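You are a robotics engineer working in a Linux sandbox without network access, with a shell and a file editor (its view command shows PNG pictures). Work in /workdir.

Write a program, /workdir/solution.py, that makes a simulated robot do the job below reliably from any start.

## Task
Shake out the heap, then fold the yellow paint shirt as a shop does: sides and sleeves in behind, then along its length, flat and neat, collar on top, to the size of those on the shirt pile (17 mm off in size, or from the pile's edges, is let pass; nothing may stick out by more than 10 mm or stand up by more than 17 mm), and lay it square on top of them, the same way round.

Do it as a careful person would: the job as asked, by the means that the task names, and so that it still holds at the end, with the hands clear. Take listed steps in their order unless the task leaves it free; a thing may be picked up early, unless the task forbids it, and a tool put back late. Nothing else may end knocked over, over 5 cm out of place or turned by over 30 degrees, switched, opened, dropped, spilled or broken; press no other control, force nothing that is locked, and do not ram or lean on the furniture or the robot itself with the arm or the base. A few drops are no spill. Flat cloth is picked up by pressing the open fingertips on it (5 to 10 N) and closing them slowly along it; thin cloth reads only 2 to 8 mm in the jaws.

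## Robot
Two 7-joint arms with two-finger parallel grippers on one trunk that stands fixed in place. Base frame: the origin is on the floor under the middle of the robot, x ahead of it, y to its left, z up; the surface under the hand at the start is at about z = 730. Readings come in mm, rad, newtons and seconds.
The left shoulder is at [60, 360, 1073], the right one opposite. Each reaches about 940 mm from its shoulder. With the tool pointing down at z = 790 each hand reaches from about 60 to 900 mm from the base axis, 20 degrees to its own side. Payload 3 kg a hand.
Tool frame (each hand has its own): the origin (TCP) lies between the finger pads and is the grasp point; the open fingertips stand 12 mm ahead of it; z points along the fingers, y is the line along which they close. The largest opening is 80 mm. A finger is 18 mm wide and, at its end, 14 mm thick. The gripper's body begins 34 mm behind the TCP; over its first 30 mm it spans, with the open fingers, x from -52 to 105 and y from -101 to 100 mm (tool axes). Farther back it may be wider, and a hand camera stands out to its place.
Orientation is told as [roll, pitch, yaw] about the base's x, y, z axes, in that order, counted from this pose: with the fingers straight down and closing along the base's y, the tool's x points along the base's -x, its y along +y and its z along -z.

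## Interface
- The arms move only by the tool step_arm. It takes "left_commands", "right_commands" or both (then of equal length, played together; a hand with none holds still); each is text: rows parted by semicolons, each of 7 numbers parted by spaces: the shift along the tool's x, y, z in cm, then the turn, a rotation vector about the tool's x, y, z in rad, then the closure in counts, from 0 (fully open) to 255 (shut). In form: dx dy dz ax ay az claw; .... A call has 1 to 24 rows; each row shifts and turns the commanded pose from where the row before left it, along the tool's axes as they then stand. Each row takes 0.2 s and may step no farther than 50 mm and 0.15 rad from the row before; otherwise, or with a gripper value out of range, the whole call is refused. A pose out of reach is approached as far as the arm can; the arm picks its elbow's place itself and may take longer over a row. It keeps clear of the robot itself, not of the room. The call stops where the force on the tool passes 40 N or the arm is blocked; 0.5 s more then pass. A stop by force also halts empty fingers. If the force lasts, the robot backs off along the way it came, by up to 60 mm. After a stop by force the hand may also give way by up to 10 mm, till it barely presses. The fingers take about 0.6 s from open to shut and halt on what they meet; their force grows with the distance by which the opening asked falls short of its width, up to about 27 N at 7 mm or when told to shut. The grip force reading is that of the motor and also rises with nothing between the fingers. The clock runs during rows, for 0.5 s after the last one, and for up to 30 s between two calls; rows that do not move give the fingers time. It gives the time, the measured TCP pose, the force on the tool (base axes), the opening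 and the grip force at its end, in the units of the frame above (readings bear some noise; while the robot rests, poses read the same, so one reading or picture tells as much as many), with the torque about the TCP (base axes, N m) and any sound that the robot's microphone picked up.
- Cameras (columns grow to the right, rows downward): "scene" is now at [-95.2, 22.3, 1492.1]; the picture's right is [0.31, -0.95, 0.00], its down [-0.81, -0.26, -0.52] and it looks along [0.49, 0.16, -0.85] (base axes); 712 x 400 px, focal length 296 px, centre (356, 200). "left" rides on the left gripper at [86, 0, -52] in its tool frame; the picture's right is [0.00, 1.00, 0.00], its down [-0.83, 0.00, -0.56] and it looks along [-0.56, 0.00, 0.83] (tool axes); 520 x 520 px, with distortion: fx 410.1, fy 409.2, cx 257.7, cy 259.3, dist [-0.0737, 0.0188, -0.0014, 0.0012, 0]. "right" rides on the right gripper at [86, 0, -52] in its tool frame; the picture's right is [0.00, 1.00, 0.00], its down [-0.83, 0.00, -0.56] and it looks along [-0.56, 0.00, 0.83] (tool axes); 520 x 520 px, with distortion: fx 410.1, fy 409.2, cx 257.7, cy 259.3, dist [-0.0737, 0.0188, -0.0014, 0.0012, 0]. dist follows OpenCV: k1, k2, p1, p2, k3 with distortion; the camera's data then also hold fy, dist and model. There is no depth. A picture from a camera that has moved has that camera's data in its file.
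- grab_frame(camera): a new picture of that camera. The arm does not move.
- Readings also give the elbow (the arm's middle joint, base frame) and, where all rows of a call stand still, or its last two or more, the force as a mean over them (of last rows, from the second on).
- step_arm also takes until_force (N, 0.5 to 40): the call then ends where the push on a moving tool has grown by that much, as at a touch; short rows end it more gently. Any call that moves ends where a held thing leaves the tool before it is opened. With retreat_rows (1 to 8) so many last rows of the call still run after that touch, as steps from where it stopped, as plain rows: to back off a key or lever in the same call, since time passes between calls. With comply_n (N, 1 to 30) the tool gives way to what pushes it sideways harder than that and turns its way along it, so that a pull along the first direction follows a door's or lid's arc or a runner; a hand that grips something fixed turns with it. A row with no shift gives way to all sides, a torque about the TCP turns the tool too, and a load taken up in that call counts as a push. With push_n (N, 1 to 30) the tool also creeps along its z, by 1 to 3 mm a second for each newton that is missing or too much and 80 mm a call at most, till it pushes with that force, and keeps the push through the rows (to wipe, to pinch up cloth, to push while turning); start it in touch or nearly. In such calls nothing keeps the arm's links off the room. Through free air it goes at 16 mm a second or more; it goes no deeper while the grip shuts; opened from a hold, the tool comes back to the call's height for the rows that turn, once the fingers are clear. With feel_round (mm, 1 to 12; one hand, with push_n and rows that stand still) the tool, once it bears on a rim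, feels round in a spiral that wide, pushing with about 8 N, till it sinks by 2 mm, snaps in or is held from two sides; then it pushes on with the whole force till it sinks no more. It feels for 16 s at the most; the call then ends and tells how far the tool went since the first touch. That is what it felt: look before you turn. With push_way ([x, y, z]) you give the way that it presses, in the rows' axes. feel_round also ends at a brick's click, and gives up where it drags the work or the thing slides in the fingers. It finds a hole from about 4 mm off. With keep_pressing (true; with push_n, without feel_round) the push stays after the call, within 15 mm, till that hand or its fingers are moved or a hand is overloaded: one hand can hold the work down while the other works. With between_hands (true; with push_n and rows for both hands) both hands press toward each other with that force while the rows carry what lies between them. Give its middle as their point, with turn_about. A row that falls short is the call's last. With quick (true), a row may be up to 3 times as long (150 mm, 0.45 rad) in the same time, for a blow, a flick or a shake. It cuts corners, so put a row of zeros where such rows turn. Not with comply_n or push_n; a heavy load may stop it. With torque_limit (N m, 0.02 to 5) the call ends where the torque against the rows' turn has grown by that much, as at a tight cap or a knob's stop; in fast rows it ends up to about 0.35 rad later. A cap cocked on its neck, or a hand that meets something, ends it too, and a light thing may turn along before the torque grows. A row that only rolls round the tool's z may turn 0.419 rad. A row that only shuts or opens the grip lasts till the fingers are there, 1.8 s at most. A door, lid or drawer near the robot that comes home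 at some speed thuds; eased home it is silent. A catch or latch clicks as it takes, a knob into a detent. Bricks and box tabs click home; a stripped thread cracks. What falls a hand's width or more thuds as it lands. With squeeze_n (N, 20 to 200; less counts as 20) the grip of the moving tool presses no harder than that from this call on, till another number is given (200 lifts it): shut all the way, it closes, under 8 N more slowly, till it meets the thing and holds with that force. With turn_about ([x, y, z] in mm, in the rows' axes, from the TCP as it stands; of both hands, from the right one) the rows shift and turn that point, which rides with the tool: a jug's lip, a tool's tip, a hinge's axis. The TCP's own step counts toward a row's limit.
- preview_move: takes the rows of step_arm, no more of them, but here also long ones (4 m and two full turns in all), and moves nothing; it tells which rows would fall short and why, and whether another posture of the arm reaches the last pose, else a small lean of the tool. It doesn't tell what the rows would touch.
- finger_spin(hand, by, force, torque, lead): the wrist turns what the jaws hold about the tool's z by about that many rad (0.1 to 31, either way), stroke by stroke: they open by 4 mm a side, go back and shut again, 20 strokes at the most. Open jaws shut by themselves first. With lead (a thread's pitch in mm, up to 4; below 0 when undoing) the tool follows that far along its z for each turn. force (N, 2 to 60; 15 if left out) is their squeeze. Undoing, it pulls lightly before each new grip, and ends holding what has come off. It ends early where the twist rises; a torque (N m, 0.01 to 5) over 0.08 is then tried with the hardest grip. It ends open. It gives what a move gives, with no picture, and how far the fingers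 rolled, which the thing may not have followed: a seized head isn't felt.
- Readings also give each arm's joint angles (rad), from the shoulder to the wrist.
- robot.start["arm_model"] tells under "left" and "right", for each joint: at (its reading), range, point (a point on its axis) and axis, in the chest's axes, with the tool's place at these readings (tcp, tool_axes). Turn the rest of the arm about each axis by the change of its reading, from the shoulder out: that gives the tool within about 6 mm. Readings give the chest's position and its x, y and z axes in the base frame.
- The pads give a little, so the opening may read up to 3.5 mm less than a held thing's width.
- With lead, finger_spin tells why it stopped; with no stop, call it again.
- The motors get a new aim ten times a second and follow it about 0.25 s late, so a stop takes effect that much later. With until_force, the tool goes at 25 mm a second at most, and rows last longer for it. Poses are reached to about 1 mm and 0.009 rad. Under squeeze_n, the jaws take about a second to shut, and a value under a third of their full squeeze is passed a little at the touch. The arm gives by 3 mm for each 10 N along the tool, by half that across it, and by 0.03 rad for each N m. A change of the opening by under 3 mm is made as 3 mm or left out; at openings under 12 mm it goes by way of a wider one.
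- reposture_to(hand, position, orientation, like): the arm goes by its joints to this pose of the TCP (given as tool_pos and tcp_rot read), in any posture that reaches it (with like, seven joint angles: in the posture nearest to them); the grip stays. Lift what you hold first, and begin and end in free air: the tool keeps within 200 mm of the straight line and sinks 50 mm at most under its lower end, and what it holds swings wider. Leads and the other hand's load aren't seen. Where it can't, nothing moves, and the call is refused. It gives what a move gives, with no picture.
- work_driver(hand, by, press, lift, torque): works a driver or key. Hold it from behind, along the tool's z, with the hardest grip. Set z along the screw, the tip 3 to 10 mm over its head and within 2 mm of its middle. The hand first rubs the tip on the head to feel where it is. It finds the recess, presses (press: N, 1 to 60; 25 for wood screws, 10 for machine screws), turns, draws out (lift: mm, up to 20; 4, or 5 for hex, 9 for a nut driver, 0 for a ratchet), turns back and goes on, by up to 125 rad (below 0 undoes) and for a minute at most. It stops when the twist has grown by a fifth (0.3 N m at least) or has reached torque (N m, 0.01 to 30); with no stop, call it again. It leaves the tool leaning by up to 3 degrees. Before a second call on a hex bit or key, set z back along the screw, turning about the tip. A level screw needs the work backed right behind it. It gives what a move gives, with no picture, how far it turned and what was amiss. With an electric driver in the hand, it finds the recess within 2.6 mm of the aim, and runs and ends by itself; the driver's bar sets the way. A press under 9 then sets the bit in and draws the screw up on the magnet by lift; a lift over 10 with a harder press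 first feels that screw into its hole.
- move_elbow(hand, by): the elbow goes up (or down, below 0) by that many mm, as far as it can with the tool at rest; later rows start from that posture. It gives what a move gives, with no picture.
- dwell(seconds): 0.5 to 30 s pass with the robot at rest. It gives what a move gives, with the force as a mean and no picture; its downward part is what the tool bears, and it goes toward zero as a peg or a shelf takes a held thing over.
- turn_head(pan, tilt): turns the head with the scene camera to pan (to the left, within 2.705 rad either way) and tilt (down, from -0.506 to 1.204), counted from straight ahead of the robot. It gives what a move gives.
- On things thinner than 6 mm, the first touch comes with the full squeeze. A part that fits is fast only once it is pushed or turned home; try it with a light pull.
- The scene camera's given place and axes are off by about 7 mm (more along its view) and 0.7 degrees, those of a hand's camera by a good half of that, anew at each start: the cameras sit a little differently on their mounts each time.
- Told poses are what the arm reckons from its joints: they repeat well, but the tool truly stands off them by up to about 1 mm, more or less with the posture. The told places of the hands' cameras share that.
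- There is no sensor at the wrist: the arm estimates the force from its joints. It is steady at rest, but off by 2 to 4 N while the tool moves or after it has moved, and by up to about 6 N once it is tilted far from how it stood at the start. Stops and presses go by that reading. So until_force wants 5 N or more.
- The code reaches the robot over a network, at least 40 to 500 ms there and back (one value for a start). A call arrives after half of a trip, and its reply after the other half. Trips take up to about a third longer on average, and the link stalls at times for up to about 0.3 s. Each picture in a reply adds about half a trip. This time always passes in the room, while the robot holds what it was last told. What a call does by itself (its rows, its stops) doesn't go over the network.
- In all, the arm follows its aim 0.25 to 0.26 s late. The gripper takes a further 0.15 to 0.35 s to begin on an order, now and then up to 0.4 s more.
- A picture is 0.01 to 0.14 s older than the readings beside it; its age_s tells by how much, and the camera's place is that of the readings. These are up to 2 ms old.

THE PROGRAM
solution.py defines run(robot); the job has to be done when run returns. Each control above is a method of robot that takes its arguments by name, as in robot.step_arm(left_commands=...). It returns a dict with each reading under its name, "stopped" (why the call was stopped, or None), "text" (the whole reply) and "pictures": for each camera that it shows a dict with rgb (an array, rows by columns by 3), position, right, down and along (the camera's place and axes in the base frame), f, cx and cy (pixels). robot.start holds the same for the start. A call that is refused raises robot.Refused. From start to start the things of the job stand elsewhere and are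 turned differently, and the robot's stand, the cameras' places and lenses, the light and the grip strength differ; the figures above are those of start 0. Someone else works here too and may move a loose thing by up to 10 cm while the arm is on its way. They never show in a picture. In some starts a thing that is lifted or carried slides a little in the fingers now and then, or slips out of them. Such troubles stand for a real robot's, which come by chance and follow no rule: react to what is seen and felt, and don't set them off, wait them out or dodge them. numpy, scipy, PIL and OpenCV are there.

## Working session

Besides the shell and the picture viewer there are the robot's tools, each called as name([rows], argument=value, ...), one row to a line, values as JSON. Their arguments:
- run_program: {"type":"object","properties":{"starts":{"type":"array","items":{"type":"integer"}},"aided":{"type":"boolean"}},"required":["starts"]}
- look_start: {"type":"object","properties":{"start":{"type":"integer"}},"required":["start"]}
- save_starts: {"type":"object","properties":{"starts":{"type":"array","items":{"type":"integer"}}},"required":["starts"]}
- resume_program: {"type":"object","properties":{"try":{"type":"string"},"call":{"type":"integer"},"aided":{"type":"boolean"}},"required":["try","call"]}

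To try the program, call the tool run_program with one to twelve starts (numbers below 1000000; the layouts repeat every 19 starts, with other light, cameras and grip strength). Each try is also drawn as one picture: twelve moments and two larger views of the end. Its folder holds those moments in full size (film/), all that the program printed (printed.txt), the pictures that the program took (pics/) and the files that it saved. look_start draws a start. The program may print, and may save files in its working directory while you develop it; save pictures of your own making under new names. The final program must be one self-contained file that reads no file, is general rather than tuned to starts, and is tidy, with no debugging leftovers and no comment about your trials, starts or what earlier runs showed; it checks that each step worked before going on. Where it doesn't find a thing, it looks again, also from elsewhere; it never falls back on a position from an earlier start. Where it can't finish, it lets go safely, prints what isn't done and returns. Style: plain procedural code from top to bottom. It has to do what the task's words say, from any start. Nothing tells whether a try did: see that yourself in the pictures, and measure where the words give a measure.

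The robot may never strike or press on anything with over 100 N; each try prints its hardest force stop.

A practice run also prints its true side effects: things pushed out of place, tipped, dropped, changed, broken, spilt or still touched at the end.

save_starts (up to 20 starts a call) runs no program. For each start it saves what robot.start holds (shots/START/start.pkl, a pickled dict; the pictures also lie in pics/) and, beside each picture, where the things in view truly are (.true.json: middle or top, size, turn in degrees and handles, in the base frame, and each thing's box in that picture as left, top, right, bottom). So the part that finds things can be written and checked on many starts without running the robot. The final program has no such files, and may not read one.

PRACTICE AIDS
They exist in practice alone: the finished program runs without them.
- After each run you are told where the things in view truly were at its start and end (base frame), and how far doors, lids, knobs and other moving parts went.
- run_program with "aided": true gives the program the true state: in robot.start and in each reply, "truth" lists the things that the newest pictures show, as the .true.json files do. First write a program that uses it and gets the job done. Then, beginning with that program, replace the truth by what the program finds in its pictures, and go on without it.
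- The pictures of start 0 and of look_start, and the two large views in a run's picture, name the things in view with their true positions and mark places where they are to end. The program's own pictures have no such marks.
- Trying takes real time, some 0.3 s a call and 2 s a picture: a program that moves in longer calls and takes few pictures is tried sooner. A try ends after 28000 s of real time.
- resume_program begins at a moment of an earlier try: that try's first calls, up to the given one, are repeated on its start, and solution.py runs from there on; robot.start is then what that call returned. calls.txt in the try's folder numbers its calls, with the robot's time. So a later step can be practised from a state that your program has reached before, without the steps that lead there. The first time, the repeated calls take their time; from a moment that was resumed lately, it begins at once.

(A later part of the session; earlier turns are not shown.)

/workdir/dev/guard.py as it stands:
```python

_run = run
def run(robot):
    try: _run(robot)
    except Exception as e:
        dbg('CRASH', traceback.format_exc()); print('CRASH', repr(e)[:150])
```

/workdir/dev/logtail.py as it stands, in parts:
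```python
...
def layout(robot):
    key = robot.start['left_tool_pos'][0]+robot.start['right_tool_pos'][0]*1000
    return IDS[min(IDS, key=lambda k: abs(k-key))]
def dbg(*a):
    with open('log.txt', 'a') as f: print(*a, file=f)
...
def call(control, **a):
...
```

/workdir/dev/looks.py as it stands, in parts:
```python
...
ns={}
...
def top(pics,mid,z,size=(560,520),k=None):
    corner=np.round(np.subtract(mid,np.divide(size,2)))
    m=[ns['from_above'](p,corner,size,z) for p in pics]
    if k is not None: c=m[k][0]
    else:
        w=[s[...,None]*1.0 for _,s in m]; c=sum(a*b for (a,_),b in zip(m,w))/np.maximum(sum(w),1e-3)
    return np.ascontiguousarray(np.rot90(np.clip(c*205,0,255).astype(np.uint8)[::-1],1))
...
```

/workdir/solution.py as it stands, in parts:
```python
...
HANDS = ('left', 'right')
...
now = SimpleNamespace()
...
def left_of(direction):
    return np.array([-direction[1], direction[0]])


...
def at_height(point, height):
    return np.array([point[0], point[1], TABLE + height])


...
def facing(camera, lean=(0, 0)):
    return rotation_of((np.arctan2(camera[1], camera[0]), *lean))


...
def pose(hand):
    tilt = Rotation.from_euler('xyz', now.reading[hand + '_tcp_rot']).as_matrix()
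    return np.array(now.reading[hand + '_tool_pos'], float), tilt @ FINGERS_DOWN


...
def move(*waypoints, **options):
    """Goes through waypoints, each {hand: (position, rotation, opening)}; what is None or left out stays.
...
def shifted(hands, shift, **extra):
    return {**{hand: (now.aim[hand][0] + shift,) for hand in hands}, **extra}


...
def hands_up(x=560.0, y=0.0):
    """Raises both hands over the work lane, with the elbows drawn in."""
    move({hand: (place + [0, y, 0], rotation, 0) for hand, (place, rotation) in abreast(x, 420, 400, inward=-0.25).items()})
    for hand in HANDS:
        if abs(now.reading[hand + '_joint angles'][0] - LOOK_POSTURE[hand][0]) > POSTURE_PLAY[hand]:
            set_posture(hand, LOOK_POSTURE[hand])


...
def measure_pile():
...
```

View /tmp/a.png

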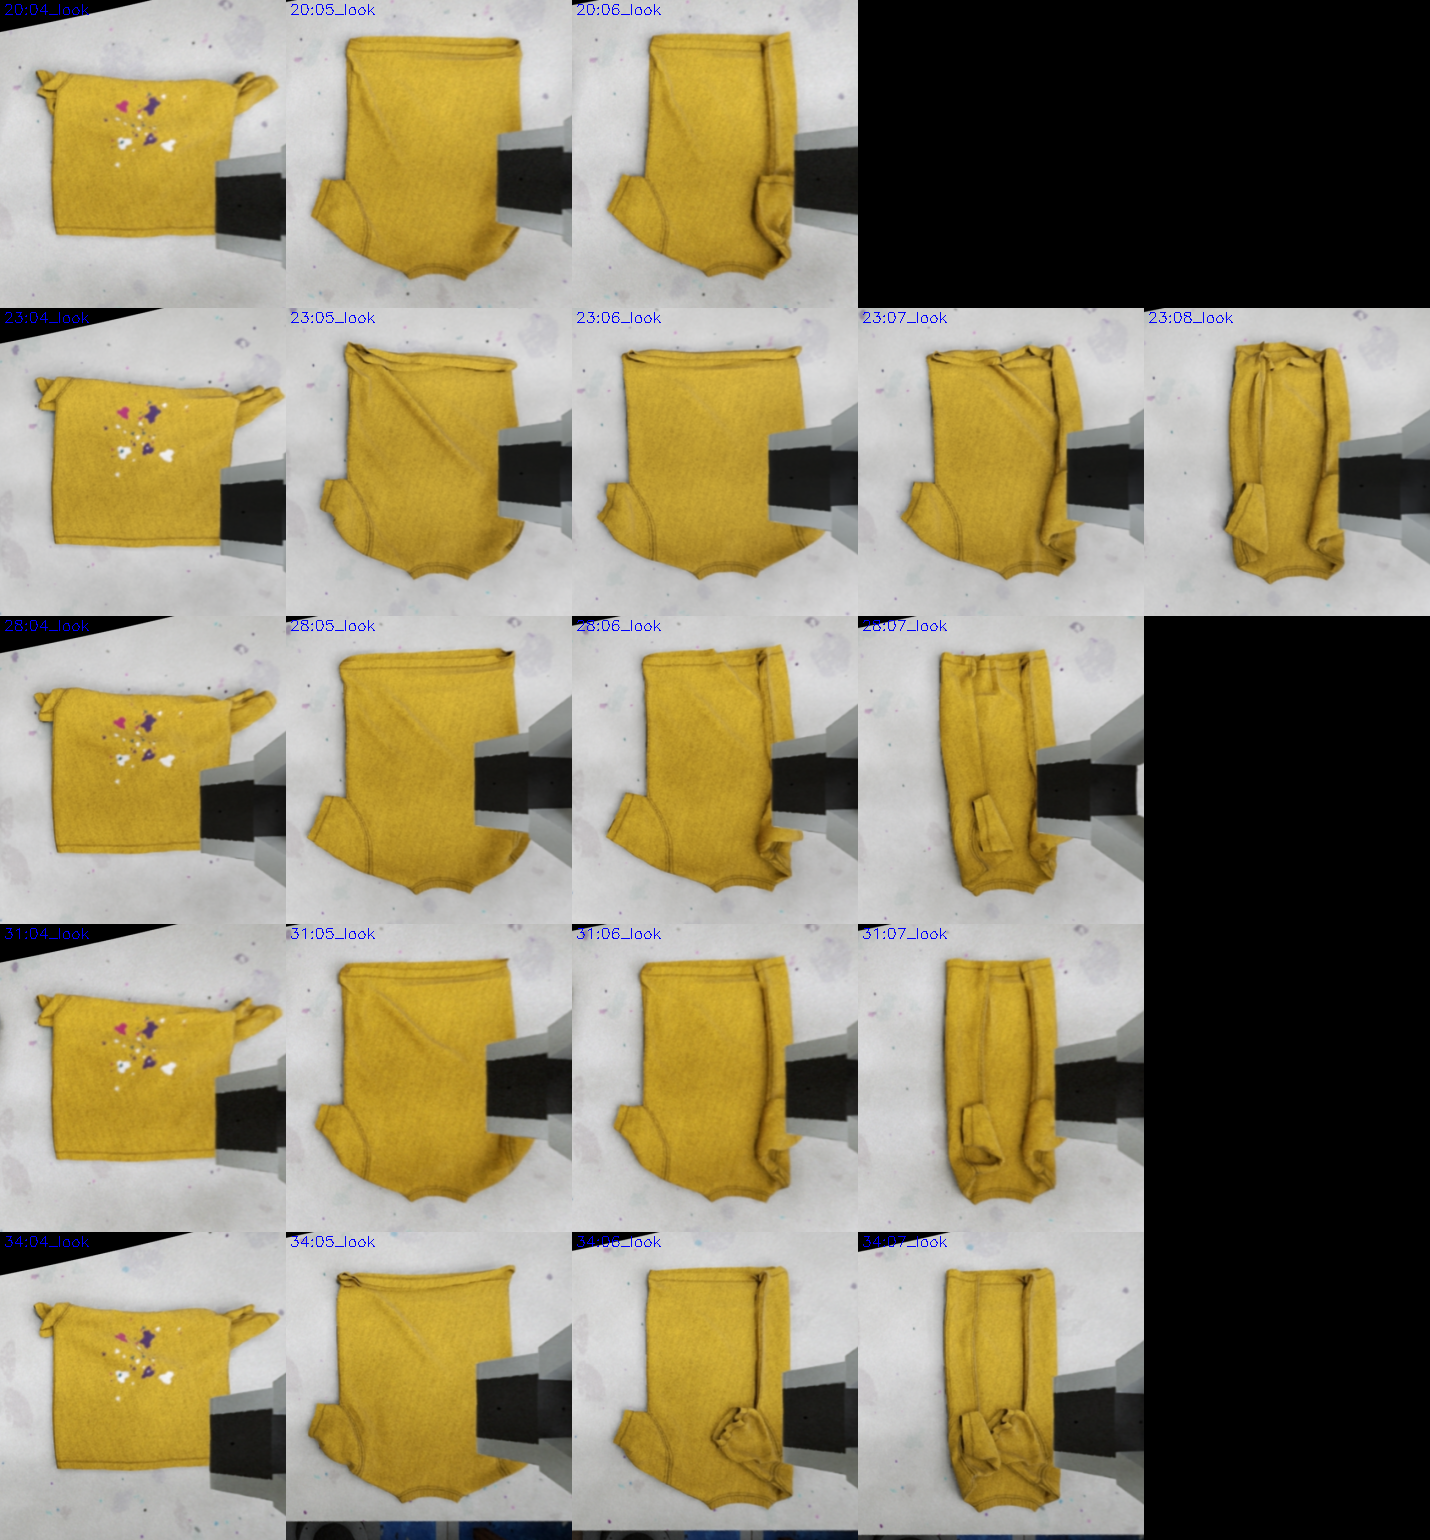

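View /workdir/runs/008_start25/film.png

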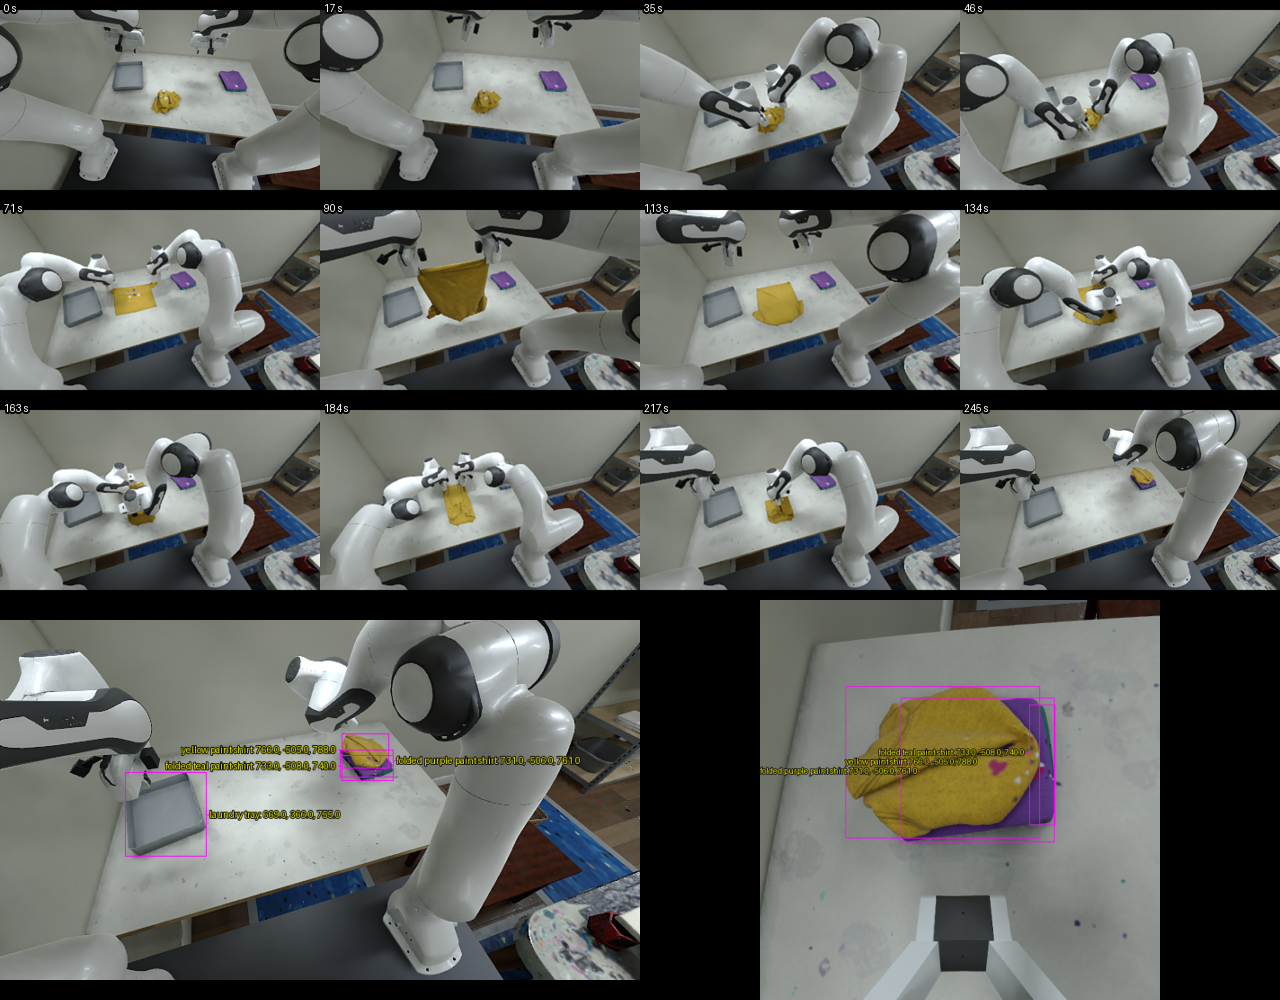

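```bash
cd /workdir; cat > dev/p1.py <<'E'
def piletruth(tag):
    r = call('grab_frame', camera='right'); r2 = call('grab_frame', camera='scene')
    T = {t['name']: t for t in r.get('truth', []) + r2.get('truth', []) if 'folded' in t['name']}
    dbg('PILE', tag, [(n[7:11], t['centre'], t['yaw'], t['tilt']) for n, t in sorted(T.items())], 'F', now.reading['right_force'], now.reading['right_tool_pos'])
def run(robot):
    k = layout(robot); dbg('LAYOUT', k)
    now.robot, now.reading, now.mount, now.lane = robot, robot.start, {}, -40.0
    now.aim = {hand: pose(hand) for hand in HANDS}
    now.opening = dict.fromkeys(HANDS, 80)
    hands_up(); pile = measure_pile(); piletruth('start')
    left = left_of(pile.axis)
    if k in (0, 4, 10):
        R = facing(pile.axis) if k != 10 else facing(-left)
        move({'right': (at_height(pile.middle, 120), R, 80)})
        f0 = now.reading['right_force'][2]
        move({'step': 10, 'right': (at_height(pile.middle, 30), R, 80)}, until_force={0: 10, 4: 20, 10: 6}[k]); piletruth('touch')
        for i in range(3):
            move(shifted(['right'], np.array([0, 50, 0]), step=12)); piletruth('drag')
        move(shifted(['right'], np.array([0, 0, 80]))); piletruth('off')
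    else:
        way = {6: left, 14: -left, 18: left}[k]
        R = facing(-way if way[1] > 0 else way, 0.5 * way) if k != 18 else facing(pile.axis, 0 * way)
        if k == 6: R = facing(way, 0.5 * way)
        p = pile.middle - way * (140 if k != 18 else 125)
        move({'right': (at_height(p, 150), R, 80 if k != 18 else 0)}, {'step': 20, 'right': (at_height(p, 20),)}); piletruth('beside')
        for i in range(3):
            move(shifted(['right'], np.array([*(way * (50 if k != 14 else 25)), 0]), step=10), until_force=15); piletruth('push')
        move(shifted(['right'], np.array([*(way * -30), 0])), shifted(['right'], np.array([*(way * -30), 120]))); piletruth('off')
E
cat src/[a-e]_*.py dev/logtail.py dev/p1.py dev/guard.py > solution.py; python -c "import solution"
```

```text
(no output)
```

run_program(starts=[0,4,10,6,14,18], aided=true)

```text
start 0: the program ran to its end; ended at 23 s after 15 calls; force stops 1, the hardest at 40 N; side effects: shirt pile is still touched; picture: runs/009_start0/film.png
truly, at the start (base frame, mm): yellow paint shirt middle [385.0, 59.0, 762.0], its own corners (two of the hem, then the upper outer ends) [[464.0, 63.0, 731.0], [392.0, 54.0, 731.0], [336.0, 157.0, 731.0], [440.0, -18.0, 731.0]], the middle of its top edge [301.0, 81.0, 735.0], 20% lying open; laundry tray middle [623.0, 414.0, 755.0], turned -12.0 degrees; folded purple paint shirt middle [666.0, -536.0, 761.0], turned -82.0 degrees
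truly, at the end (base frame, mm): yellow paint shirt middle [385.0, 59.0, 762.0], its own corners (two of the hem, then the upper outer ends) [[464.0, 63.0, 731.0], [392.0, 54.0, 731.0], [336.0, 157.0, 731.0], [440.0, -18.0, 731.0]], the middle of its top edge [301.0, 81.0, 735.0], 20% lying open; folded purple paint shirt middle [666.0, -535.0, 760.0], turned -82.0 degrees; folded teal paint shirt middle [668.0, -538.0, 740.0], turned -85.0 degrees
CRASH Setback('stopped in row 4 (right hand): the force on the tool passed its limit at 40 N (the readings are from after the stop); the commanded pose is n

start 4: the program ran to its end; ended at 20 s after 12 calls; force stops 1, the hardest at 40 N; side effects: shirt pile is still touched; picture: runs/009_start4/film.png
truly, at the start (base frame, mm): yellow paint shirt middle [391.0, 27.0, 762.0], its own corners (two of the hem, then the upper outer ends) [[312.0, 23.0, 731.0], [384.0, 32.0, 731.0], [440.0, -71.0, 731.0], [336.0, 104.0, 731.0]], the middle of its top edge [475.0, 5.0, 735.0], 20% lying open; laundry tray middle [590.0, 397.0, 755.0], turned 10.0 degrees; folded purple paint shirt middle [647.0, -500.0, 761.0], turned -77.0 degrees; folded teal paint shirt middle [650.0, -502.0, 740.0], turned -79.0 degrees
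truly, at the end (base frame, mm): yellow paint shirt middle [391.0, 27.0, 762.0], its own corners (two of the hem, then the upper outer ends) [[312.0, 23.0, 731.0], [384.0, 32.0, 731.0], [440.0, -71.0, 731.0], [336.0, 104.0, 731.0]], the middle of its top edge [475.0, 5.0, 735.0], 20% lying open; folded purple paint shirt middle [648.0, -500.0, 759.0], turned -77.0 degrees; folded teal paint shirt middle [650.0, -502.0, 740.0], turned -79.0 degrees
CRASH Setback('stopped in row 10 (right hand): the force on the tool passed its limit at 40 N (the readings are from after the stop); the commanded pose is

start 10: the program ran to its end; ended at 23 s after 15 calls; force stops 1, the hardest at 40 N; side effects: shirt pile is still touched; picture: runs/009_start10/film.png
truly, at the start (base frame, mm): yellow paint shirt middle [391.0, 77.0, 762.0], its own corners (two of the hem, then the upper outer ends) [[312.0, 73.0, 731.0], [384.0, 82.0, 731.0], [440.0, -21.0, 731.0], [336.0, 154.0, 731.0]], the middle of its top edge [475.0, 55.0, 735.0], 20% lying open; laundry tray middle [643.0, 429.0, 755.0], turned 9.0 degrees
truly, at the end (base frame, mm): yellow paint shirt middle [391.0, 77.0, 762.0], its own corners (two of the hem, then the upper outer ends) [[312.0, 73.0, 731.0], [384.0, 82.0, 731.0], [440.0, -21.0, 731.0], [336.0, 154.0, 731.0]], the middle of its top edge [475.0, 55.0, 735.0], 20% lying open; folded purple paint shirt middle [607.0, -486.0, 761.0], turned -105.0 degrees; folded teal paint shirt middle [603.0, -495.0, 740.0], turned -108.0 degrees
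CRASH Setback('stopped in row 4 (right hand): the force on the tool passed its limit at 40 N (the readings are from after the stop); the commanded pose is n

start 6: the program ran to its end; ended at 23 s after 12 calls; force stops 0; side effects: none; picture: runs/009_start6/film.png
truly, at the start (base frame, mm): yellow paint shirt middle [441.0, 27.0, 762.0], its own corners (two of the hem, then the upper outer ends) [[362.0, 23.0, 731.0], [434.0, 32.0, 731.0], [490.0, -71.0, 731.0], [386.0, 104.0, 731.0]], the middle of its top edge [525.0, 5.0, 735.0], 20% lying open; laundry tray middle [669.0, 366.0, 755.0], turned 13.0 degrees
truly, at the end (base frame, mm): yellow paint shirt middle [441.0, 27.0, 762.0], its own corners (two of the hem, then the upper outer ends) [[362.0, 23.0, 731.0], [434.0, 32.0, 731.0], [490.0, -71.0, 731.0], [386.0, 104.0, 731.0]], the middle of its top edge [525.0, 5.0, 735.0], 20% lying open; folded teal paint shirt middle [733.0, -508.0, 740.0], turned -84.0 degrees; folded purple paint shirt middle [731.0, -506.0, 761.0], turned -81.0 degrees
CRASH Setback('a move was out of reach')

start 14: the program ran to its end; ended at 29 s after 25 calls; force stops 0; side effects: none; picture: runs/009_start14/film.png
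truly, at the start (base frame, mm): yellow paint shirt middle [391.0, 77.0, 762.0], its own corners (two of the hem, then the upper outer ends) [[312.0, 73.0, 731.0], [384.0, 82.0, 731.0], [440.0, -21.0, 731.0], [336.0, 154.0, 731.0]], the middle of its top edge [475.0, 55.0, 735.0], 20% lying open; laundry tray middle [567.0, 446.0, 755.0], turned 3.0 degrees
truly, at the end (base frame, mm): yellow paint shirt middle [391.0, 77.0, 762.0], its own corners (two of the hem, then the upper outer ends) [[312.0, 73.0, 731.0], [384.0, 82.0, 731.0], [440.0, -21.0, 731.0], [336.0, 154.0, 731.0]], the middle of its top edge [475.0, 55.0, 735.0], 20% lying open; folded purple paint shirt middle [677.0, -544.0, 761.0], turned -90.0 degrees; folded teal paint shirt middle [676.0, -552.0, 740.0], turned -93.0 degrees

start 18: the program ran to its end; ended at 32 s after 26 calls; force stops 0; side effects: shirt pile was pushed out of place; picture: runs/009_start18/film.png
truly, at the start (base frame, mm): yellow paint shirt middle [441.0, 127.0, 762.0], its own corners (two of the hem, then the upper outer ends) [[362.0, 123.0, 731.0], [434.0, 132.0, 731.0], [490.0, 29.0, 731.0], [386.0, 204.0, 731.0]], the middle of its top edge [525.0, 105.0, 735.0], 20% lying open; laundry tray middle [721.0, 492.0, 755.0], turned 4.0 degrees
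truly, at the end (base frame, mm): yellow paint shirt middle [441.0, 127.0, 762.0], its own corners (two of the hem, then the upper outer ends) [[362.0, 123.0, 731.0], [434.0, 132.0, 731.0], [490.0, 29.0, 731.0], [386.0, 204.0, 731.0]], the middle of its top edge [525.0, 105.0, 735.0], 20% lying open; folded purple paint shirt middle [626.0, -350.0, 761.0], turned -93.0 degrees; folded teal paint shirt middle [624.0, -361.0, 740.0], turned -95.0 degrees
```

```bash
cd /workdir; for d in runs/009_start*; do echo "== $d"; grep -hE "PILE|     !|CRASH|Setback" $d/log.txt | cut -c1-230; done
```

```text
== runs/009_start0
PILE start [('purp', [666.0, -536.0, 761.0], -82.0, 0), ('teal', [668.0, -540.0, 740.0], -85.0, 0)] F [-0.2, -1.2, -1.2] [610.7, -376.3, 1063.5]
     ! stopped in row 9 (right hand): the force on the tool changed by as much as was asked; the commanded pose now lies on the row's line, as far along as the tool got
PILE touch [('purp', [666.0, -536.0, 759.0], -82.0, 0), ('teal', [668.0, -540.0, 740.0], -85.0, 0)] F [-0.4, -0.4, 2.1] [668.6, -541.5, 780.4]
     ! stopped in row 4 (right hand): the force on the tool passed its limit at 40 N (the readings are from after the stop); the commanded pose is now the measured one
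CRASH Traceback (most recent call last):
    raise Setback(reply['stopped'] or 'a move was out of reach')
<run_path>.Setback: stopped in row 4 (right hand): the force on the tool passed its limit at 40 N (the readings are from after the stop); the commanded pose is now the measured one
== runs/009_start10
PILE start [('purp', [607.0, -491.0, 761.0], -105.0, 0), ('teal', [603.0, -499.0, 740.0], -108.0, 0)] F [-1.6, 0.0, -0.8] [576.0, -326.0, 1063.9]
     ! stopped in row 10 (right hand): the force on the tool changed by as much as was asked; the commanded pose now lies on the row's line, as far along as the tool got
PILE touch [('purp', [607.0, -491.0, 759.0], -105.0, 0), ('teal', [603.0, -499.0, 740.0], -108.0, 0)] F [-2.6, -1.0, 2.2] [599.7, -489.0, 780.5]
     ! stopped in row 4 (right hand): the force on the tool passed its limit at 40 N (the readings are from after the stop); the commanded pose is now the measured one
CRASH Traceback (most recent call last):
    raise Setback(reply['stopped'] or 'a move was out of reach')
<run_path>.Setback: stopped in row 4 (right hand): the force on the tool passed its limit at 40 N (the readings are from after the stop); the commanded pose is now the measured one
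== runs/009_start14
PILE start [('purp', [677.0, -506.0, 761.0], -90.0, 0), ('teal', [676.0, -515.0, 740.0], -92.0, 0)] F [-0.4, -1.0, 1.3] [613.5, -354.4, 1064.0]
PILE beside [('purp', [677.0, -506.0, 761.0], -90.0, 0), ('teal', [676.0, -515.0, 740.0], -92.0, 0)] F [-0.5, -0.2, 0.5] [672.9, -368.4, 749.7]
PILE push [('purp', [677.0, -506.0, 761.0], -90.0, 0), ('teal', [676.0, -515.0, 740.0], -92.0, 0)] F [0.9, 0.0, 1.8] [672.5, -393.5, 749.6]
PILE push [('purp', [677.0, -518.0, 761.0], -90.0, 0), ('teal', [676.0, -526.0, 740.0], -93.0, 0)] F [0.9, -0.4, 0.6] [672.6, -418.7, 749.6]
PILE push [('purp', [677.0, -544.0, 761.0], -90.0, 0), ('teal', [676.0, -552.0, 740.0], -93.0, 0)] F [0.7, 0.6, 0.9] [672.8, -444.4, 749.1]
PILE off [('purp', [677.0, -544.0, 761.0], -90.0, 0), ('teal', [676.0, -552.0, 740.0], -93.0, 0)] F [0.3, -0.2, 1.2] [672.6, -413.9, 868.6]
== runs/009_start18
PILE start [('purp', [614.0, -483.0, 761.0], -100.0, 0), ('teal', [610.0, -496.0, 740.0], -102.0, 0)] F [-0.6, -0.6, 0.1] [602.3, -344.1, 1064.6]
PILE beside [('purp', [614.0, -483.0, 761.0], -100.0, 0), ('teal', [610.0, -496.0, 740.0], -102.0, 0)] F [-1.2, 0.9, 1.2] [597.0, -609.9, 749.7]
PILE push [('purp', [615.0, -449.0, 761.0], -97.0, 0), ('teal', [613.0, -463.0, 740.0], -99.0, 0)] F [-1.8, 1.2, 1.5] [605.4, -560.7, 750.4]
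PILE push [('purp', [620.0, -399.0, 761.0], -95.0, 0), ('teal', [618.0, -412.0, 740.0], -97.0, 0)] F [-0.9, 0.1, 2.2] [612.6, -511.5, 750.5]
PILE push [('purp', [626.0, -350.0, 761.0], -93.0, 0), ('teal', [624.0, -361.0, 740.0], -95.0, 0)] F [-1.1, -0.9, 2.0] [621.3, -462.4, 750.1]
PILE off [('purp', [626.0, -350.0, 761.0], -93.0, 0), ('teal', [624.0, -361.0, 740.0], -95.0, 0)] F [-0.1, 1.3, -1.5] [616.7, -491.8, 869.5]
== runs/009_start4
PILE start [('purp', [647.0, -500.0, 761.0], -77.0, 0), ('teal', [650.0, -502.0, 740.0], -79.0, 0)] F [1.7, 0.6, 2.7] [613.7, -376.2, 1063.2]
     ! stopped in row 10 (right hand): the force on the tool passed its limit at 40 N (the readings are from after the stop); the commanded pose is now the measured one
CRASH Traceback (most recent call last):
    raise Setback(reply['stopped'] or 'a move was out of reach')
<run_path>.Setback: stopped in row 10 (right hand): the force on the tool passed its limit at 40 N (the readings are from after the stop); the commanded pose is now the measured one
== runs/009_start6
PILE start [('purp', [731.0, -506.0, 761.0], -81.0, 0), ('teal', [733.0, -508.0, 740.0], -84.0, 0)] F [-0.3, 0.2, 1.8] [644.1, -349.4, 1057.4]
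     ! right hand out of reach, approached as far as the arm can: row 9 (row 9: the arm is stretched; short by 19.0 mm and 0.0 rad)
CRASH Traceback (most recent call last):
    raise Setback(reply['stopped'] or 'a move was out of reach')
<run_path>.Setback: a move was out of reach
```

```bash
cd /workdir; ls runs/008_start30/*.jpg | xargs -n1 basename | tr '\n' ' '; cat dev/mont.py; python dev/mont.py /tmp/a.png 6 260 $(ls runs/008_start30/s*.jpg | sed -n '7,30p')
```

```text
s029_pinch_left.jpg s030_pinch_right.jpg s036_held_left.jpg s037_held_right.jpg s040_free_left.jpg s041_free_right.jpg s051_pinch_left.jpg s052_pinch_right.jpg s058_held_left.jpg s059_held_right.jpg s062_free_left.jpg s063_free_right.jpg s073_pinch_right.jpg s074_pinch_left.jpg s076_held_right.jpg s077_held_left.jpg s080_free_right.jpg s081_free_left.jpg s092_pinch_left.jpg s093_pinch_right.jpg s095_held_left.jpg s096_held_right.jpg s099_free_left.jpg s100_free_right.jpg s110_pinch_left.jpg s111_pinch_right.jpg s113_held_left.jpg s114_held_right.jpg s117_free_left.jpg s118_free_right.jpg s130_pinch_right.jpg s134_held_right.jpg s137_free_right.jpg import sys,cv2,numpy as np
out=sys.argv[1]; cols=int(sys.argv[2]); h=int(sys.argv[3]); fs=sys.argv[4:]
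ims=[]
for f in fs:
    im=cv2.imread(f); s=h/im.shape[0]; im=cv2.resize(im,None,fx=s,fy=s,interpolation=cv2.INTER_AREA if s<1 else cv2.INTER_CUBIC)
    p=f.split('/'); cv2.putText(im,(p[-3][:12]+' ' if len(p)>2 and p[-3][0].isdigit() else '')+p[-1][:-4],(3,14),0,0.45,(0,0,255),1)
    ims.append(im)
rows=[np.hstack(ims[i:i+cols]) for i in range(0,len(ims),cols)]
W=max(r.shape[1] for r in rows)
cv2.imwrite(out,np.vstack([np.pad(r,((0,0),(0,W-r.shape[1]),(0,0))) for r in rows]))
```

View /tmp/a.png

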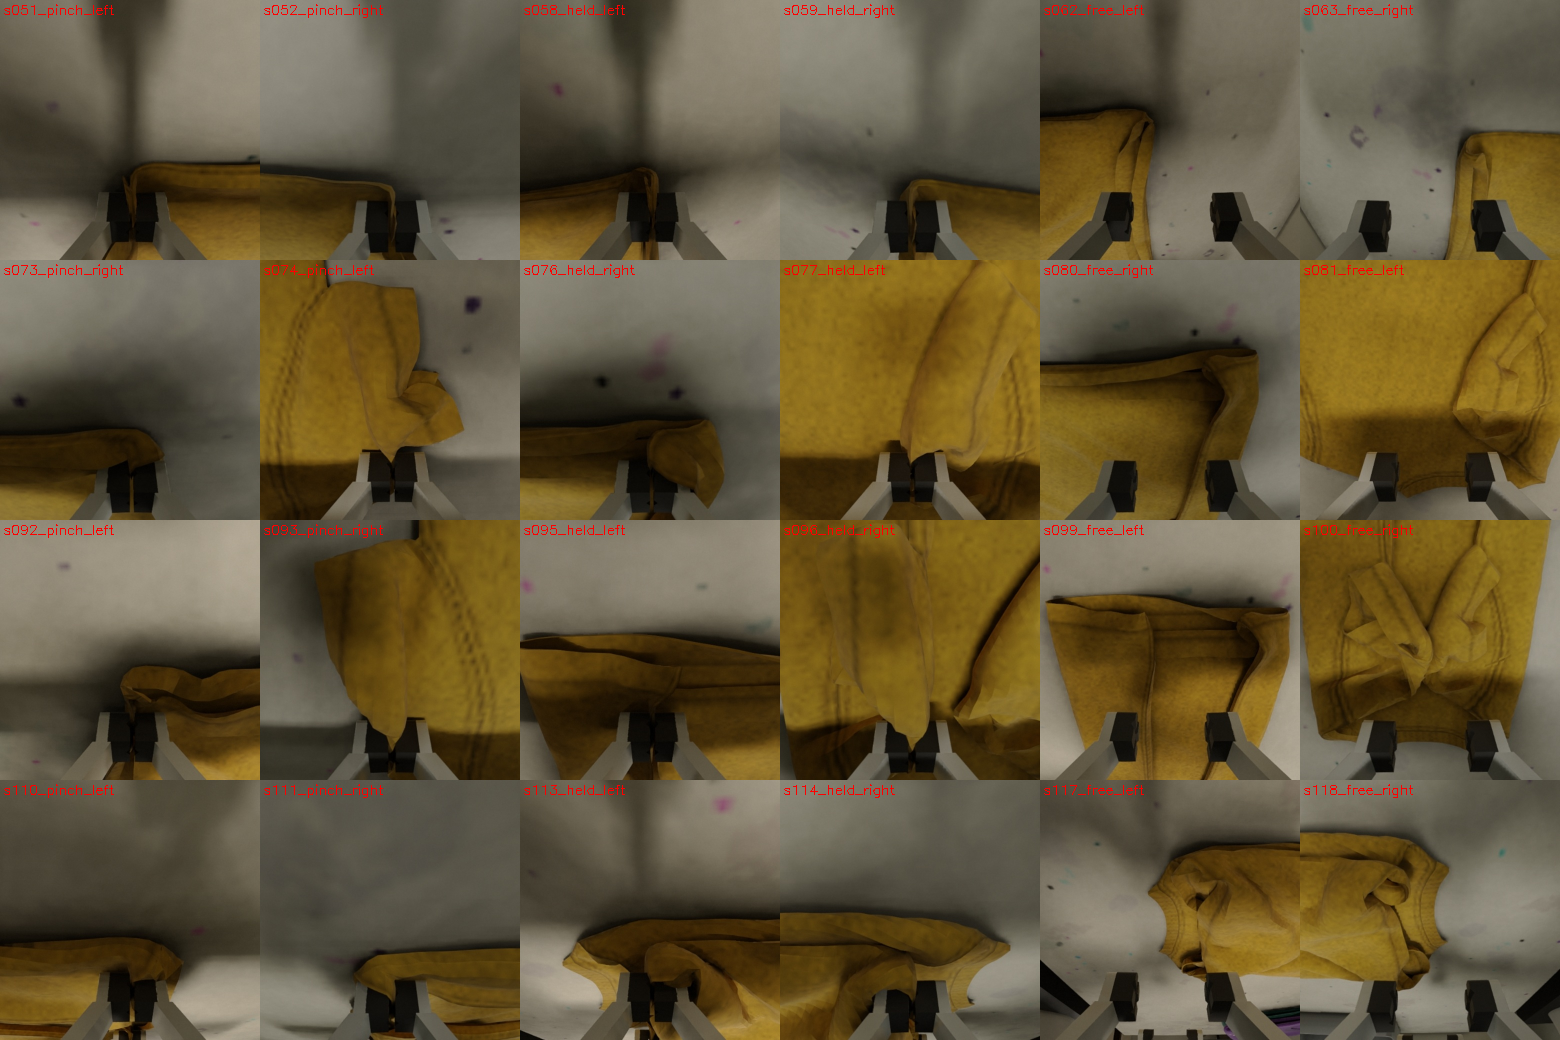

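```bash
cd /workdir; ls runs | tail -20 | tr '\n' ' '; sed -n '40,70p' runs/008_start30/calls.txt | cut -c1-120; grep -A4 -E "^\[(5[0-9]|6[0-2])\]" runs/008_start30/log.txt | grep -v "^--" | cut -c1-190 | head -60
```

```text
007_start8 007_start9 008_start19 008_start20 008_start21 008_start23 008_start24 008_start25 008_start26 008_start28 008_start29 008_start30 008_start31 008_start34 009_start0 009_start10 009_start14 009_start18 009_start4 009_start6 40 56.0 s grab_frame
41 56.2 s grab_frame
42 58.8 s step_arm
43 58.9 s grab_frame
44 59.1 s grab_frame
45 61.8 s step_arm
46 61.9 s grab_frame
47 62.1 s grab_frame
48 63.6 s step_arm
49 64.5 s step_arm
50 65.9 s step_arm
51 66.0 s grab_frame
52 66.3 s grab_frame
53 69.3 s step_arm
54 71.3 s step_arm
55 72.2 s step_arm
56 73.6 s step_arm
57 78.8 s step_arm
58 79.0 s grab_frame
59 79.2 s grab_frame
60 80.5 s step_arm
61 82.1 s step_arm
62 82.2 s grab_frame
63 82.4 s grab_frame
64 84.9 s step_arm
65 85.0 s grab_frame
66 85.2 s grab_frame
67 90.5 s step_arm
68 90.6 s grab_frame
69 90.8 s grab_frame
70 92.4 s step_arm
[50] t=65.9 real=905 step_arm  pinch>pinch>set_opening
     l [521.2, 182.0, 744.2] aim [520.8 181.9 741.4] F [2.6, -0.2, 5.0] w 3.0 q [ 0.2  0.5  0.2  2.4 -0.3  0.3 -1. ] ey 309.0
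     r [510.4, -87.3, 744.2] aim [508.8 -88.7 739.9] F [-0.2, 1.5, 9.1] w 3.2 q [ 0.4  0.6  0.1  2.2 -0.2  0.3 -0.8] ey -254.0
     T top_z=763 own_corners=[[520, 201, 731], [509, -101, 747], [746, -197, 743], [782, 208, 743]] lies_open=0.65 neck=[661, 36, 732]
[51] t=65.9 real=910 grab_frame left pinch>snap>picture_from
     T top_z=763 own_corners=[[520, 201, 731], [509, -101, 747], [746, -197, 743], [782, 208, 743]] lies_open=0.65 neck=[661, 36, 732]
[52] t=65.9 real=916 grab_frame right pinch>snap>picture_from
     T top_z=763 own_corners=[[520, 201, 731], [509, -101, 747], [746, -197, 743], [782, 208, 743]] lies_open=0.65 neck=[661, 36, 732]
[53] t=69.3 real=974 step_arm  spread_out>shake_and_lay
     l [399.7, 140.7, 1200.4] aim [ 400.   140.4 1200. ] F [0.8, 0.1, -1.3] w 3.0 q [ 0.1 -0.5  0.3  2.2  0.2  1.4 -1.2] ey 345.2
     r [400.3, -120.4, 1199.4] aim [ 400.  -120.4 1200. ] F [-0.1, 0.7, 0.6] w 3.2 q [ 0.4 -0.5  0.2  2.2  0.1  1.4 -1. ] ey -368.9
     T top_z=1208 own_corners=[[397, 159, 1188], [399, -134, 1202], [399, -197, 867], [392, 203, 872]] lies_open=0.14 neck=[384, -2, 791]
[54] t=71.3 real=1001 step_arm  spread_out>shake_and_lay
     l [399.4, 164.1, 1200.2] aim [ 400.  245. 1200.] F [1.4, -4.7, -1.4] w 3.0 q [ 0.1 -0.6  0.3  2.3  0.2  1.4 -1.2] ey 348.8
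     r [399.7, -143.0, 1200.3] aim [ 400. -225. 1200.] F [-0.2, 3.2, 1.5] w 3.2 q [ 0.4 -0.5  0.2  2.2  0.1  1.4 -1.1] ey -375.0
     ! stopped in row 4 (left hand): the force on the tool changed by as much as was asked; the commanded pose now lies on the row's line, as far along as the tool got
     T top_z=1208 own_corners=[[397, 183, 1187], [399, -156, 1203], [384, -177, 867], [397, 202, 873]] lies_open=0.12 neck=[386, 0, 798]
[55] t=72.2 real=1014 step_arm  spread_out>shake_and_lay
     l [400.0, 158.7, 1200.8] aim [ 400.   157.6 1200. ] F [1.3, -2.5, -2.0] w 3.0 q [ 0.1 -0.6  0.3  2.2  0.2  1.4 -1.2] ey 347.8
     r [400.2, -138.4, 1199.1] aim [ 400.  -137.6 1200. ] F [0.8, 1.0, 0.7] w 3.2 q [ 0.4 -0.5  0.2  2.2  0.1  1.4 -1.1] ey -373.0
     T top_z=1208 own_corners=[[397, 177, 1188], [399, -152, 1202], [377, -176, 864], [394, 207, 873]] lies_open=0.12 neck=[392, 3, 794]
[56] t=73.6 real=1041 step_arm  _run_code>spread_out>shake_and_lay
     l [399.3, 157.3, 1203.3] aim [ 400.   157.9 1200.2] F [0.1, -2.2, -0.7] w 3.0 q [ 0.1 -0.5  0.3  2.2  0.2  1.4 -1.2] ey 349.2
     r [398.8, -138.1, 1201.0] aim [ 400.1 -137.8 1199.7] F [1.5, 1.1, -0.6] w 3.2 q [ 0.4 -0.5  0.2  2.2  0.1  1.4 -1.1] ey -374.9
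     T top_z=1210 own_corners=[[397, 176, 1190], [398, -151, 1204], [375, -153, 862], [384, 194, 866]] lies_open=0.11 neck=[392, 6, 794]
[57] t=78.8 real=1136 step_arm  spread_out>shake_and_lay
     l [746.0, 158.3, 752.6] aim [745.  157.6 752. ] F [0.3, -2.6, -1.5] w 3.0 q [ 0.1  0.9  0.3  1.6 -0.5  0.5 -0.9] ey 324.0
     r [745.0, -139.0, 752.8] aim [ 745.  -137.6  752. ] F [0.4, 2.4, -0.2] w 3.2 q [ 0.2  0.9  0.2  1.6 -0.4  0.5 -1. ] ey -295.9
     T top_z=761 own_corners=[[746, 177, 739], [744, -152, 755], [477, -205, 731], [494, 194, 736]] lies_open=0.89 neck=[361, 13, 732]
[58] t=78.8 real=1140 grab_frame left let_go>snap>picture_from
     T top_z=760 own_corners=[[746, 178, 739], [743, -152, 754], [477, -205, 731], [494, 194, 736]] lies_open=0.89 neck=[361, 13, 732]
[59] t=78.8 real=1145 grab_frame right let_go>snap>picture_from
     T top_z=760 own_corners=[[746, 178, 739], [744, -153, 754], [477, -205, 731], [494, 194, 736]] lies_open=0.89 neck=[361, 13, 732]
[60] t=80.5 real=1166 step_arm  let_go>let_go>set_opening
     l [745.8, 159.0, 751.9] aim [745.  157.6 752. ] F [0.9, -1.2, -1.8] w 40.1 q [ 0.1  0.9  0.3  1.6 -0.5  0.5 -0.9] ey 324.0
     r [745.1, -140.6, 751.4] aim [ 745.  -137.6  752. ] F [0.4, 1.5, 1.2] w 40.3 q [ 0.2  0.9  0.2  1.6 -0.4  0.5 -1. ] ey -296.9
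     T top_z=760 own_corners=[[733, 175, 758], [738, -134, 749], [480, -206, 731], [494, 194, 736]] lies_open=0.88 neck=[362, 13, 732]
[61] t=82.1 real=1191 step_arm  shake_and_lay>let_go>let_go
     l [781.0, 159.2, 821.0] aim [780.  157.6 822. ] F [1.3, 0.1, -2.2] w 40.1 q [ 0.   0.9  0.3  1.5 -0.5  0.6 -1. ] ey 327.9
     r [780.0, -140.9, 820.8] aim [ 780.  -137.6  822. ] F [0.4, -1.1, 0.7] w 40.3 q [ 0.1  0.9  0.2  1.5 -0.4  0.6 -1.1] ey -304.1
     T top_z=758 own_corners=[[775, 175, 755], [758, -131, 755], [481, -206, 731], [499, 196, 736]] lies_open=0.9 neck=[367, 16, 732]
[62] t=82.1 real=1194 grab_frame left let_go>snap>picture_from
     T top_z=758 own_corners=[[775, 175, 755], [759, -131, 756], [481, -206, 731], [499, 196, 736]] lies_open=0.9 neck=[367, 16, 732]
[63] t=82.1 real=1199 grab_frame right let_go>snap>picture_from
     T top_z=758 own_corners=[[775, 175, 755], [758, -131, 755], [481, -206, 731], [499, 196, 736]] lies_open=0.9 neck=[367, 16, 732]
[64] t=84.9 real=1206 step_arm  spread_out>look>hands_up
```

```bash
cd /workdir; for s in 20 21 23 25 26 28 29 30 31 34; do echo == $s; grep -B1 "^KEEP.*look" runs/008_start$s/log.txt | grep "   T " | tail -n +4 | cut -c7-160; done; for d in runs/005_start*; do echo $d; ls $d | tr '\n' ' ' | cut -c1-200; echo; done | head -8
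```

```text
== 20
 top_z=759 own_corners=[[789, 129, 753], [788, -172, 746], [538, -188, 731], [484, 173, 737]] lies_open=0.91 neck=[372, -32, 732]
 top_z=766 own_corners=[[796, 115, 753], [793, -83, 745], [544, -81, 749], [493, 173, 737]] lies_open=0.77 neck=[376, -37, 732]
== 21
 top_z=762 own_corners=[[779, 117, 748], [788, -181, 747], [523, -233, 731], [469, 147, 737]] lies_open=0.93 neck=[372, -53, 732]
 top_z=768 own_corners=[[788, 106, 748], [787, -89, 755], [515, -92, 759], [470, 147, 738]] lies_open=0.74 neck=[379, -57, 732]
 top_z=771 own_corners=[[795, 23, 738], [789, -96, 754], [524, -109, 752], [490, -52, 744]] lies_open=0.6 neck=[381, -54, 732]
 top_z=780 own_corners=[[440, 25, 751], [436, -107, 754], [535, -106, 750], [499, -53, 744]] lies_open=0.34 neck=[391, -56, 732]
== 23
 top_z=762 own_corners=[[777, 104, 752], [736, -179, 749], [536, -219, 731], [499, 115, 736]] lies_open=0.82 neck=[372, -65, 733]
 top_z=761 own_corners=[[769, 90, 756], [769, -206, 749], [519, -241, 731], [486, 116, 737]] lies_open=0.89 neck=[384, -96, 732]
 top_z=759 own_corners=[[767, 79, 756], [770, -119, 745], [478, -196, 734], [484, 113, 737]] lies_open=0.72 neck=[384, -106, 737]
 top_z=762 own_corners=[[775, -35, 759], [780, -121, 744], [484, -190, 735], [468, 26, 738]] lies_open=0.57 neck=[390, -98, 732]
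== 25
 top_z=762 own_corners=[[795, 104, 744], [797, -195, 747], [511, -203, 731], [519, 105, 733]] lies_open=0.91 neck=[379, -56, 732]
 top_z=766 own_corners=[[795, 95, 741], [794, -106, 739], [512, -111, 742], [519, 104, 733]] lies_open=0.74 neck=[378, -69, 732]
 top_z=765 own_corners=[[805, -5, 750], [798, -98, 739], [515, -106, 743], [525, -11, 748]] lies_open=0.56 neck=[382, -60, 732]
 top_z=772 own_corners=[[417, 2, 742], [414, -99, 747], [528, -103, 742], [541, -10, 747]] lies_open=0.29 neck=[396, -55, 732]
== 26
 top_z=759 own_corners=[[757, 84, 751], [768, -218, 751], [543, -228, 731], [495, 115, 737]] lies_open=0.84 neck=[373, -85, 732]
 top_z=764 own_corners=[[760, 86, 749], [777, -105, 749], [519, -195, 751], [498, 117, 737]] lies_open=0.68 neck=[381, -84, 738]
 top_z=777 own_corners=[[790, -5, 745], [774, -118, 748], [519, -195, 751], [501, -14, 754]] lies_open=0.56 neck=[379, -68, 750]
 top_z=775 own_corners=[[422, -8, 748], [441, -130, 760], [515, -219, 750], [515, -14, 738]] lies_open=0.34 neck=[390, -56, 749]
== 28
 top_z=757 own_corners=[[785, 104, 749], [805, -195, 749], [542, -246, 731], [473, 154, 736]] lies_open=0.93 neck=[381, -77, 732]
 top_z=768 own_corners=[[794, 96, 748], [798, -108, 747], [475, -173, 739], [475, 152, 737]] lies_open=0.78 neck=[385, -84, 732]
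 top_z=767 own_corners=[[805, -13, 743], [801, -105, 746], [486, -191, 732], [465, -42, 747]] lies_open=0.57 neck=[388, -76, 732]
== 29
 top_z=762 own_corners=[[781, 112, 752], [790, -189, 746], [537, -205, 731], [517, 91, 735]] lies_open=0.86 neck=[371, -50, 732]
 top_z=770 own_corners=[[797, 93, 747], [787, -87, 741], [527, -134, 765], [524, 87, 735]] lies_open=0.69 neck=[373, -55, 732]
 top_z=769 own_corners=[[800, 28, 745], [791, -87, 739], [528, -130, 764], [523, 73, 740]] lies_open=0.59 neck=[374, -49, 732]
 top_z=779 own_corners=[[401, 30, 741], [415, -95, 750], [544, -130, 758], [534, 79, 739]] lies_open=0.31 neck=[390, -51, 732]
== 30
 top_z=758 own_corners=[[775, 175, 755], [758, -131, 755], [481, -206, 731], [499, 196, 736]] lies_open=0.9 neck=[367, 16, 732]
 top_z=763 own_corners=[[774, 165, 755], [778, -60, 740], [465, -21, 745], [499, 195, 735]] lies_open=0.74 neck=[368, 4, 732]
 top_z=772 own_corners=[[790, 27, 734], [784, -43, 740], [473, -21, 740], [495, 30, 749]] lies_open=0.54 neck=[373, 16, 732]
 top_z=777 own_corners=[[408, 55, 746], [409, -36, 757], [489, -25, 740], [504, 30, 744]] lies_open=0.28 neck=[388, 9, 732]
== 31
 top_z=764 own_corners=[[780, 102, 755], [802, -192, 743], [531, -233, 731], [504, 109, 735]] lies_open=0.89 neck=[375, -67, 732]
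 top_z=762 own_corners=[[784, 95, 753], [797, -109, 745], [478, -167, 737], [504, 108, 736]] lies_open=0.77 neck=[376, -73, 732]
 top_z=769 own_corners=[[796, -36, 754], [800, -104, 745], [482, -160, 736], [497, -5, 755]] lies_open=0.57 neck=[378, -65, 732]
== 34
 top_z=758 own_corners=[[785, 108, 755], [796, -202, 751], [498, -292, 731], [517, 135, 740]] lies_open=0.91 neck=[395, -60, 733]
 top_z=756 own_corners=[[817, 92, 750], [811, -100, 747], [515, -39, 746], [520, 135, 740]] lies_open=0.76 neck=[400, -72, 733]
 top_z=767 own_corners=[[820, -6, 748], [815, -90, 747], [521, -32, 744], [514, 4, 761]] lies_open=0.56 neck=[404, -62, 733]
runs/005_start0
calls.txt film film.png log.txt look1.pkl look1.png look2.pkl look2.png look3.pkl look3.png look4.pkl look4.png pics printed.txt solution.py 

runs/005_start1
calls.txt film film.png log.txt look1.pkl look1.png look2.pkl look2.png look3.pkl look3.png pics printed.txt solution.py 

runs/005_start10
calls.txt film film.png log.txt look1.pkl look1.png look2.pkl look2.png look3.pkl look3.png look4.pkl look4.png pics printed.txt solution.py 
```

```bash
cd /workdir; python - <<'E'
import sys,pickle,cv2,numpy as np
sys.path.insert(0,'dev')
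import looks
from PIL import Image
ims=[]
for s,n in ((31,'05'),(31,'07'),(25,'07'),(25,'08')):
    d=pickle.load(open(f'runs/008_start{s}/{n}_look.pkl','rb')); c=looks.ns['map_cloth'](d[0],d[2],d[3])
    ims.append(np.hstack([cv2.resize(looks.top(d[0],c.middle,733,(500,380),k),None,fx=1.05,fy=1.05,interpolation=cv2.INTER_CUBIC) for k in (0,1)]))
Image.fromarray(np.vstack([np.hstack(ims[:2]),np.hstack(ims[2:])])).save('/tmp/a.png')
E
```

```text
(no output)
```

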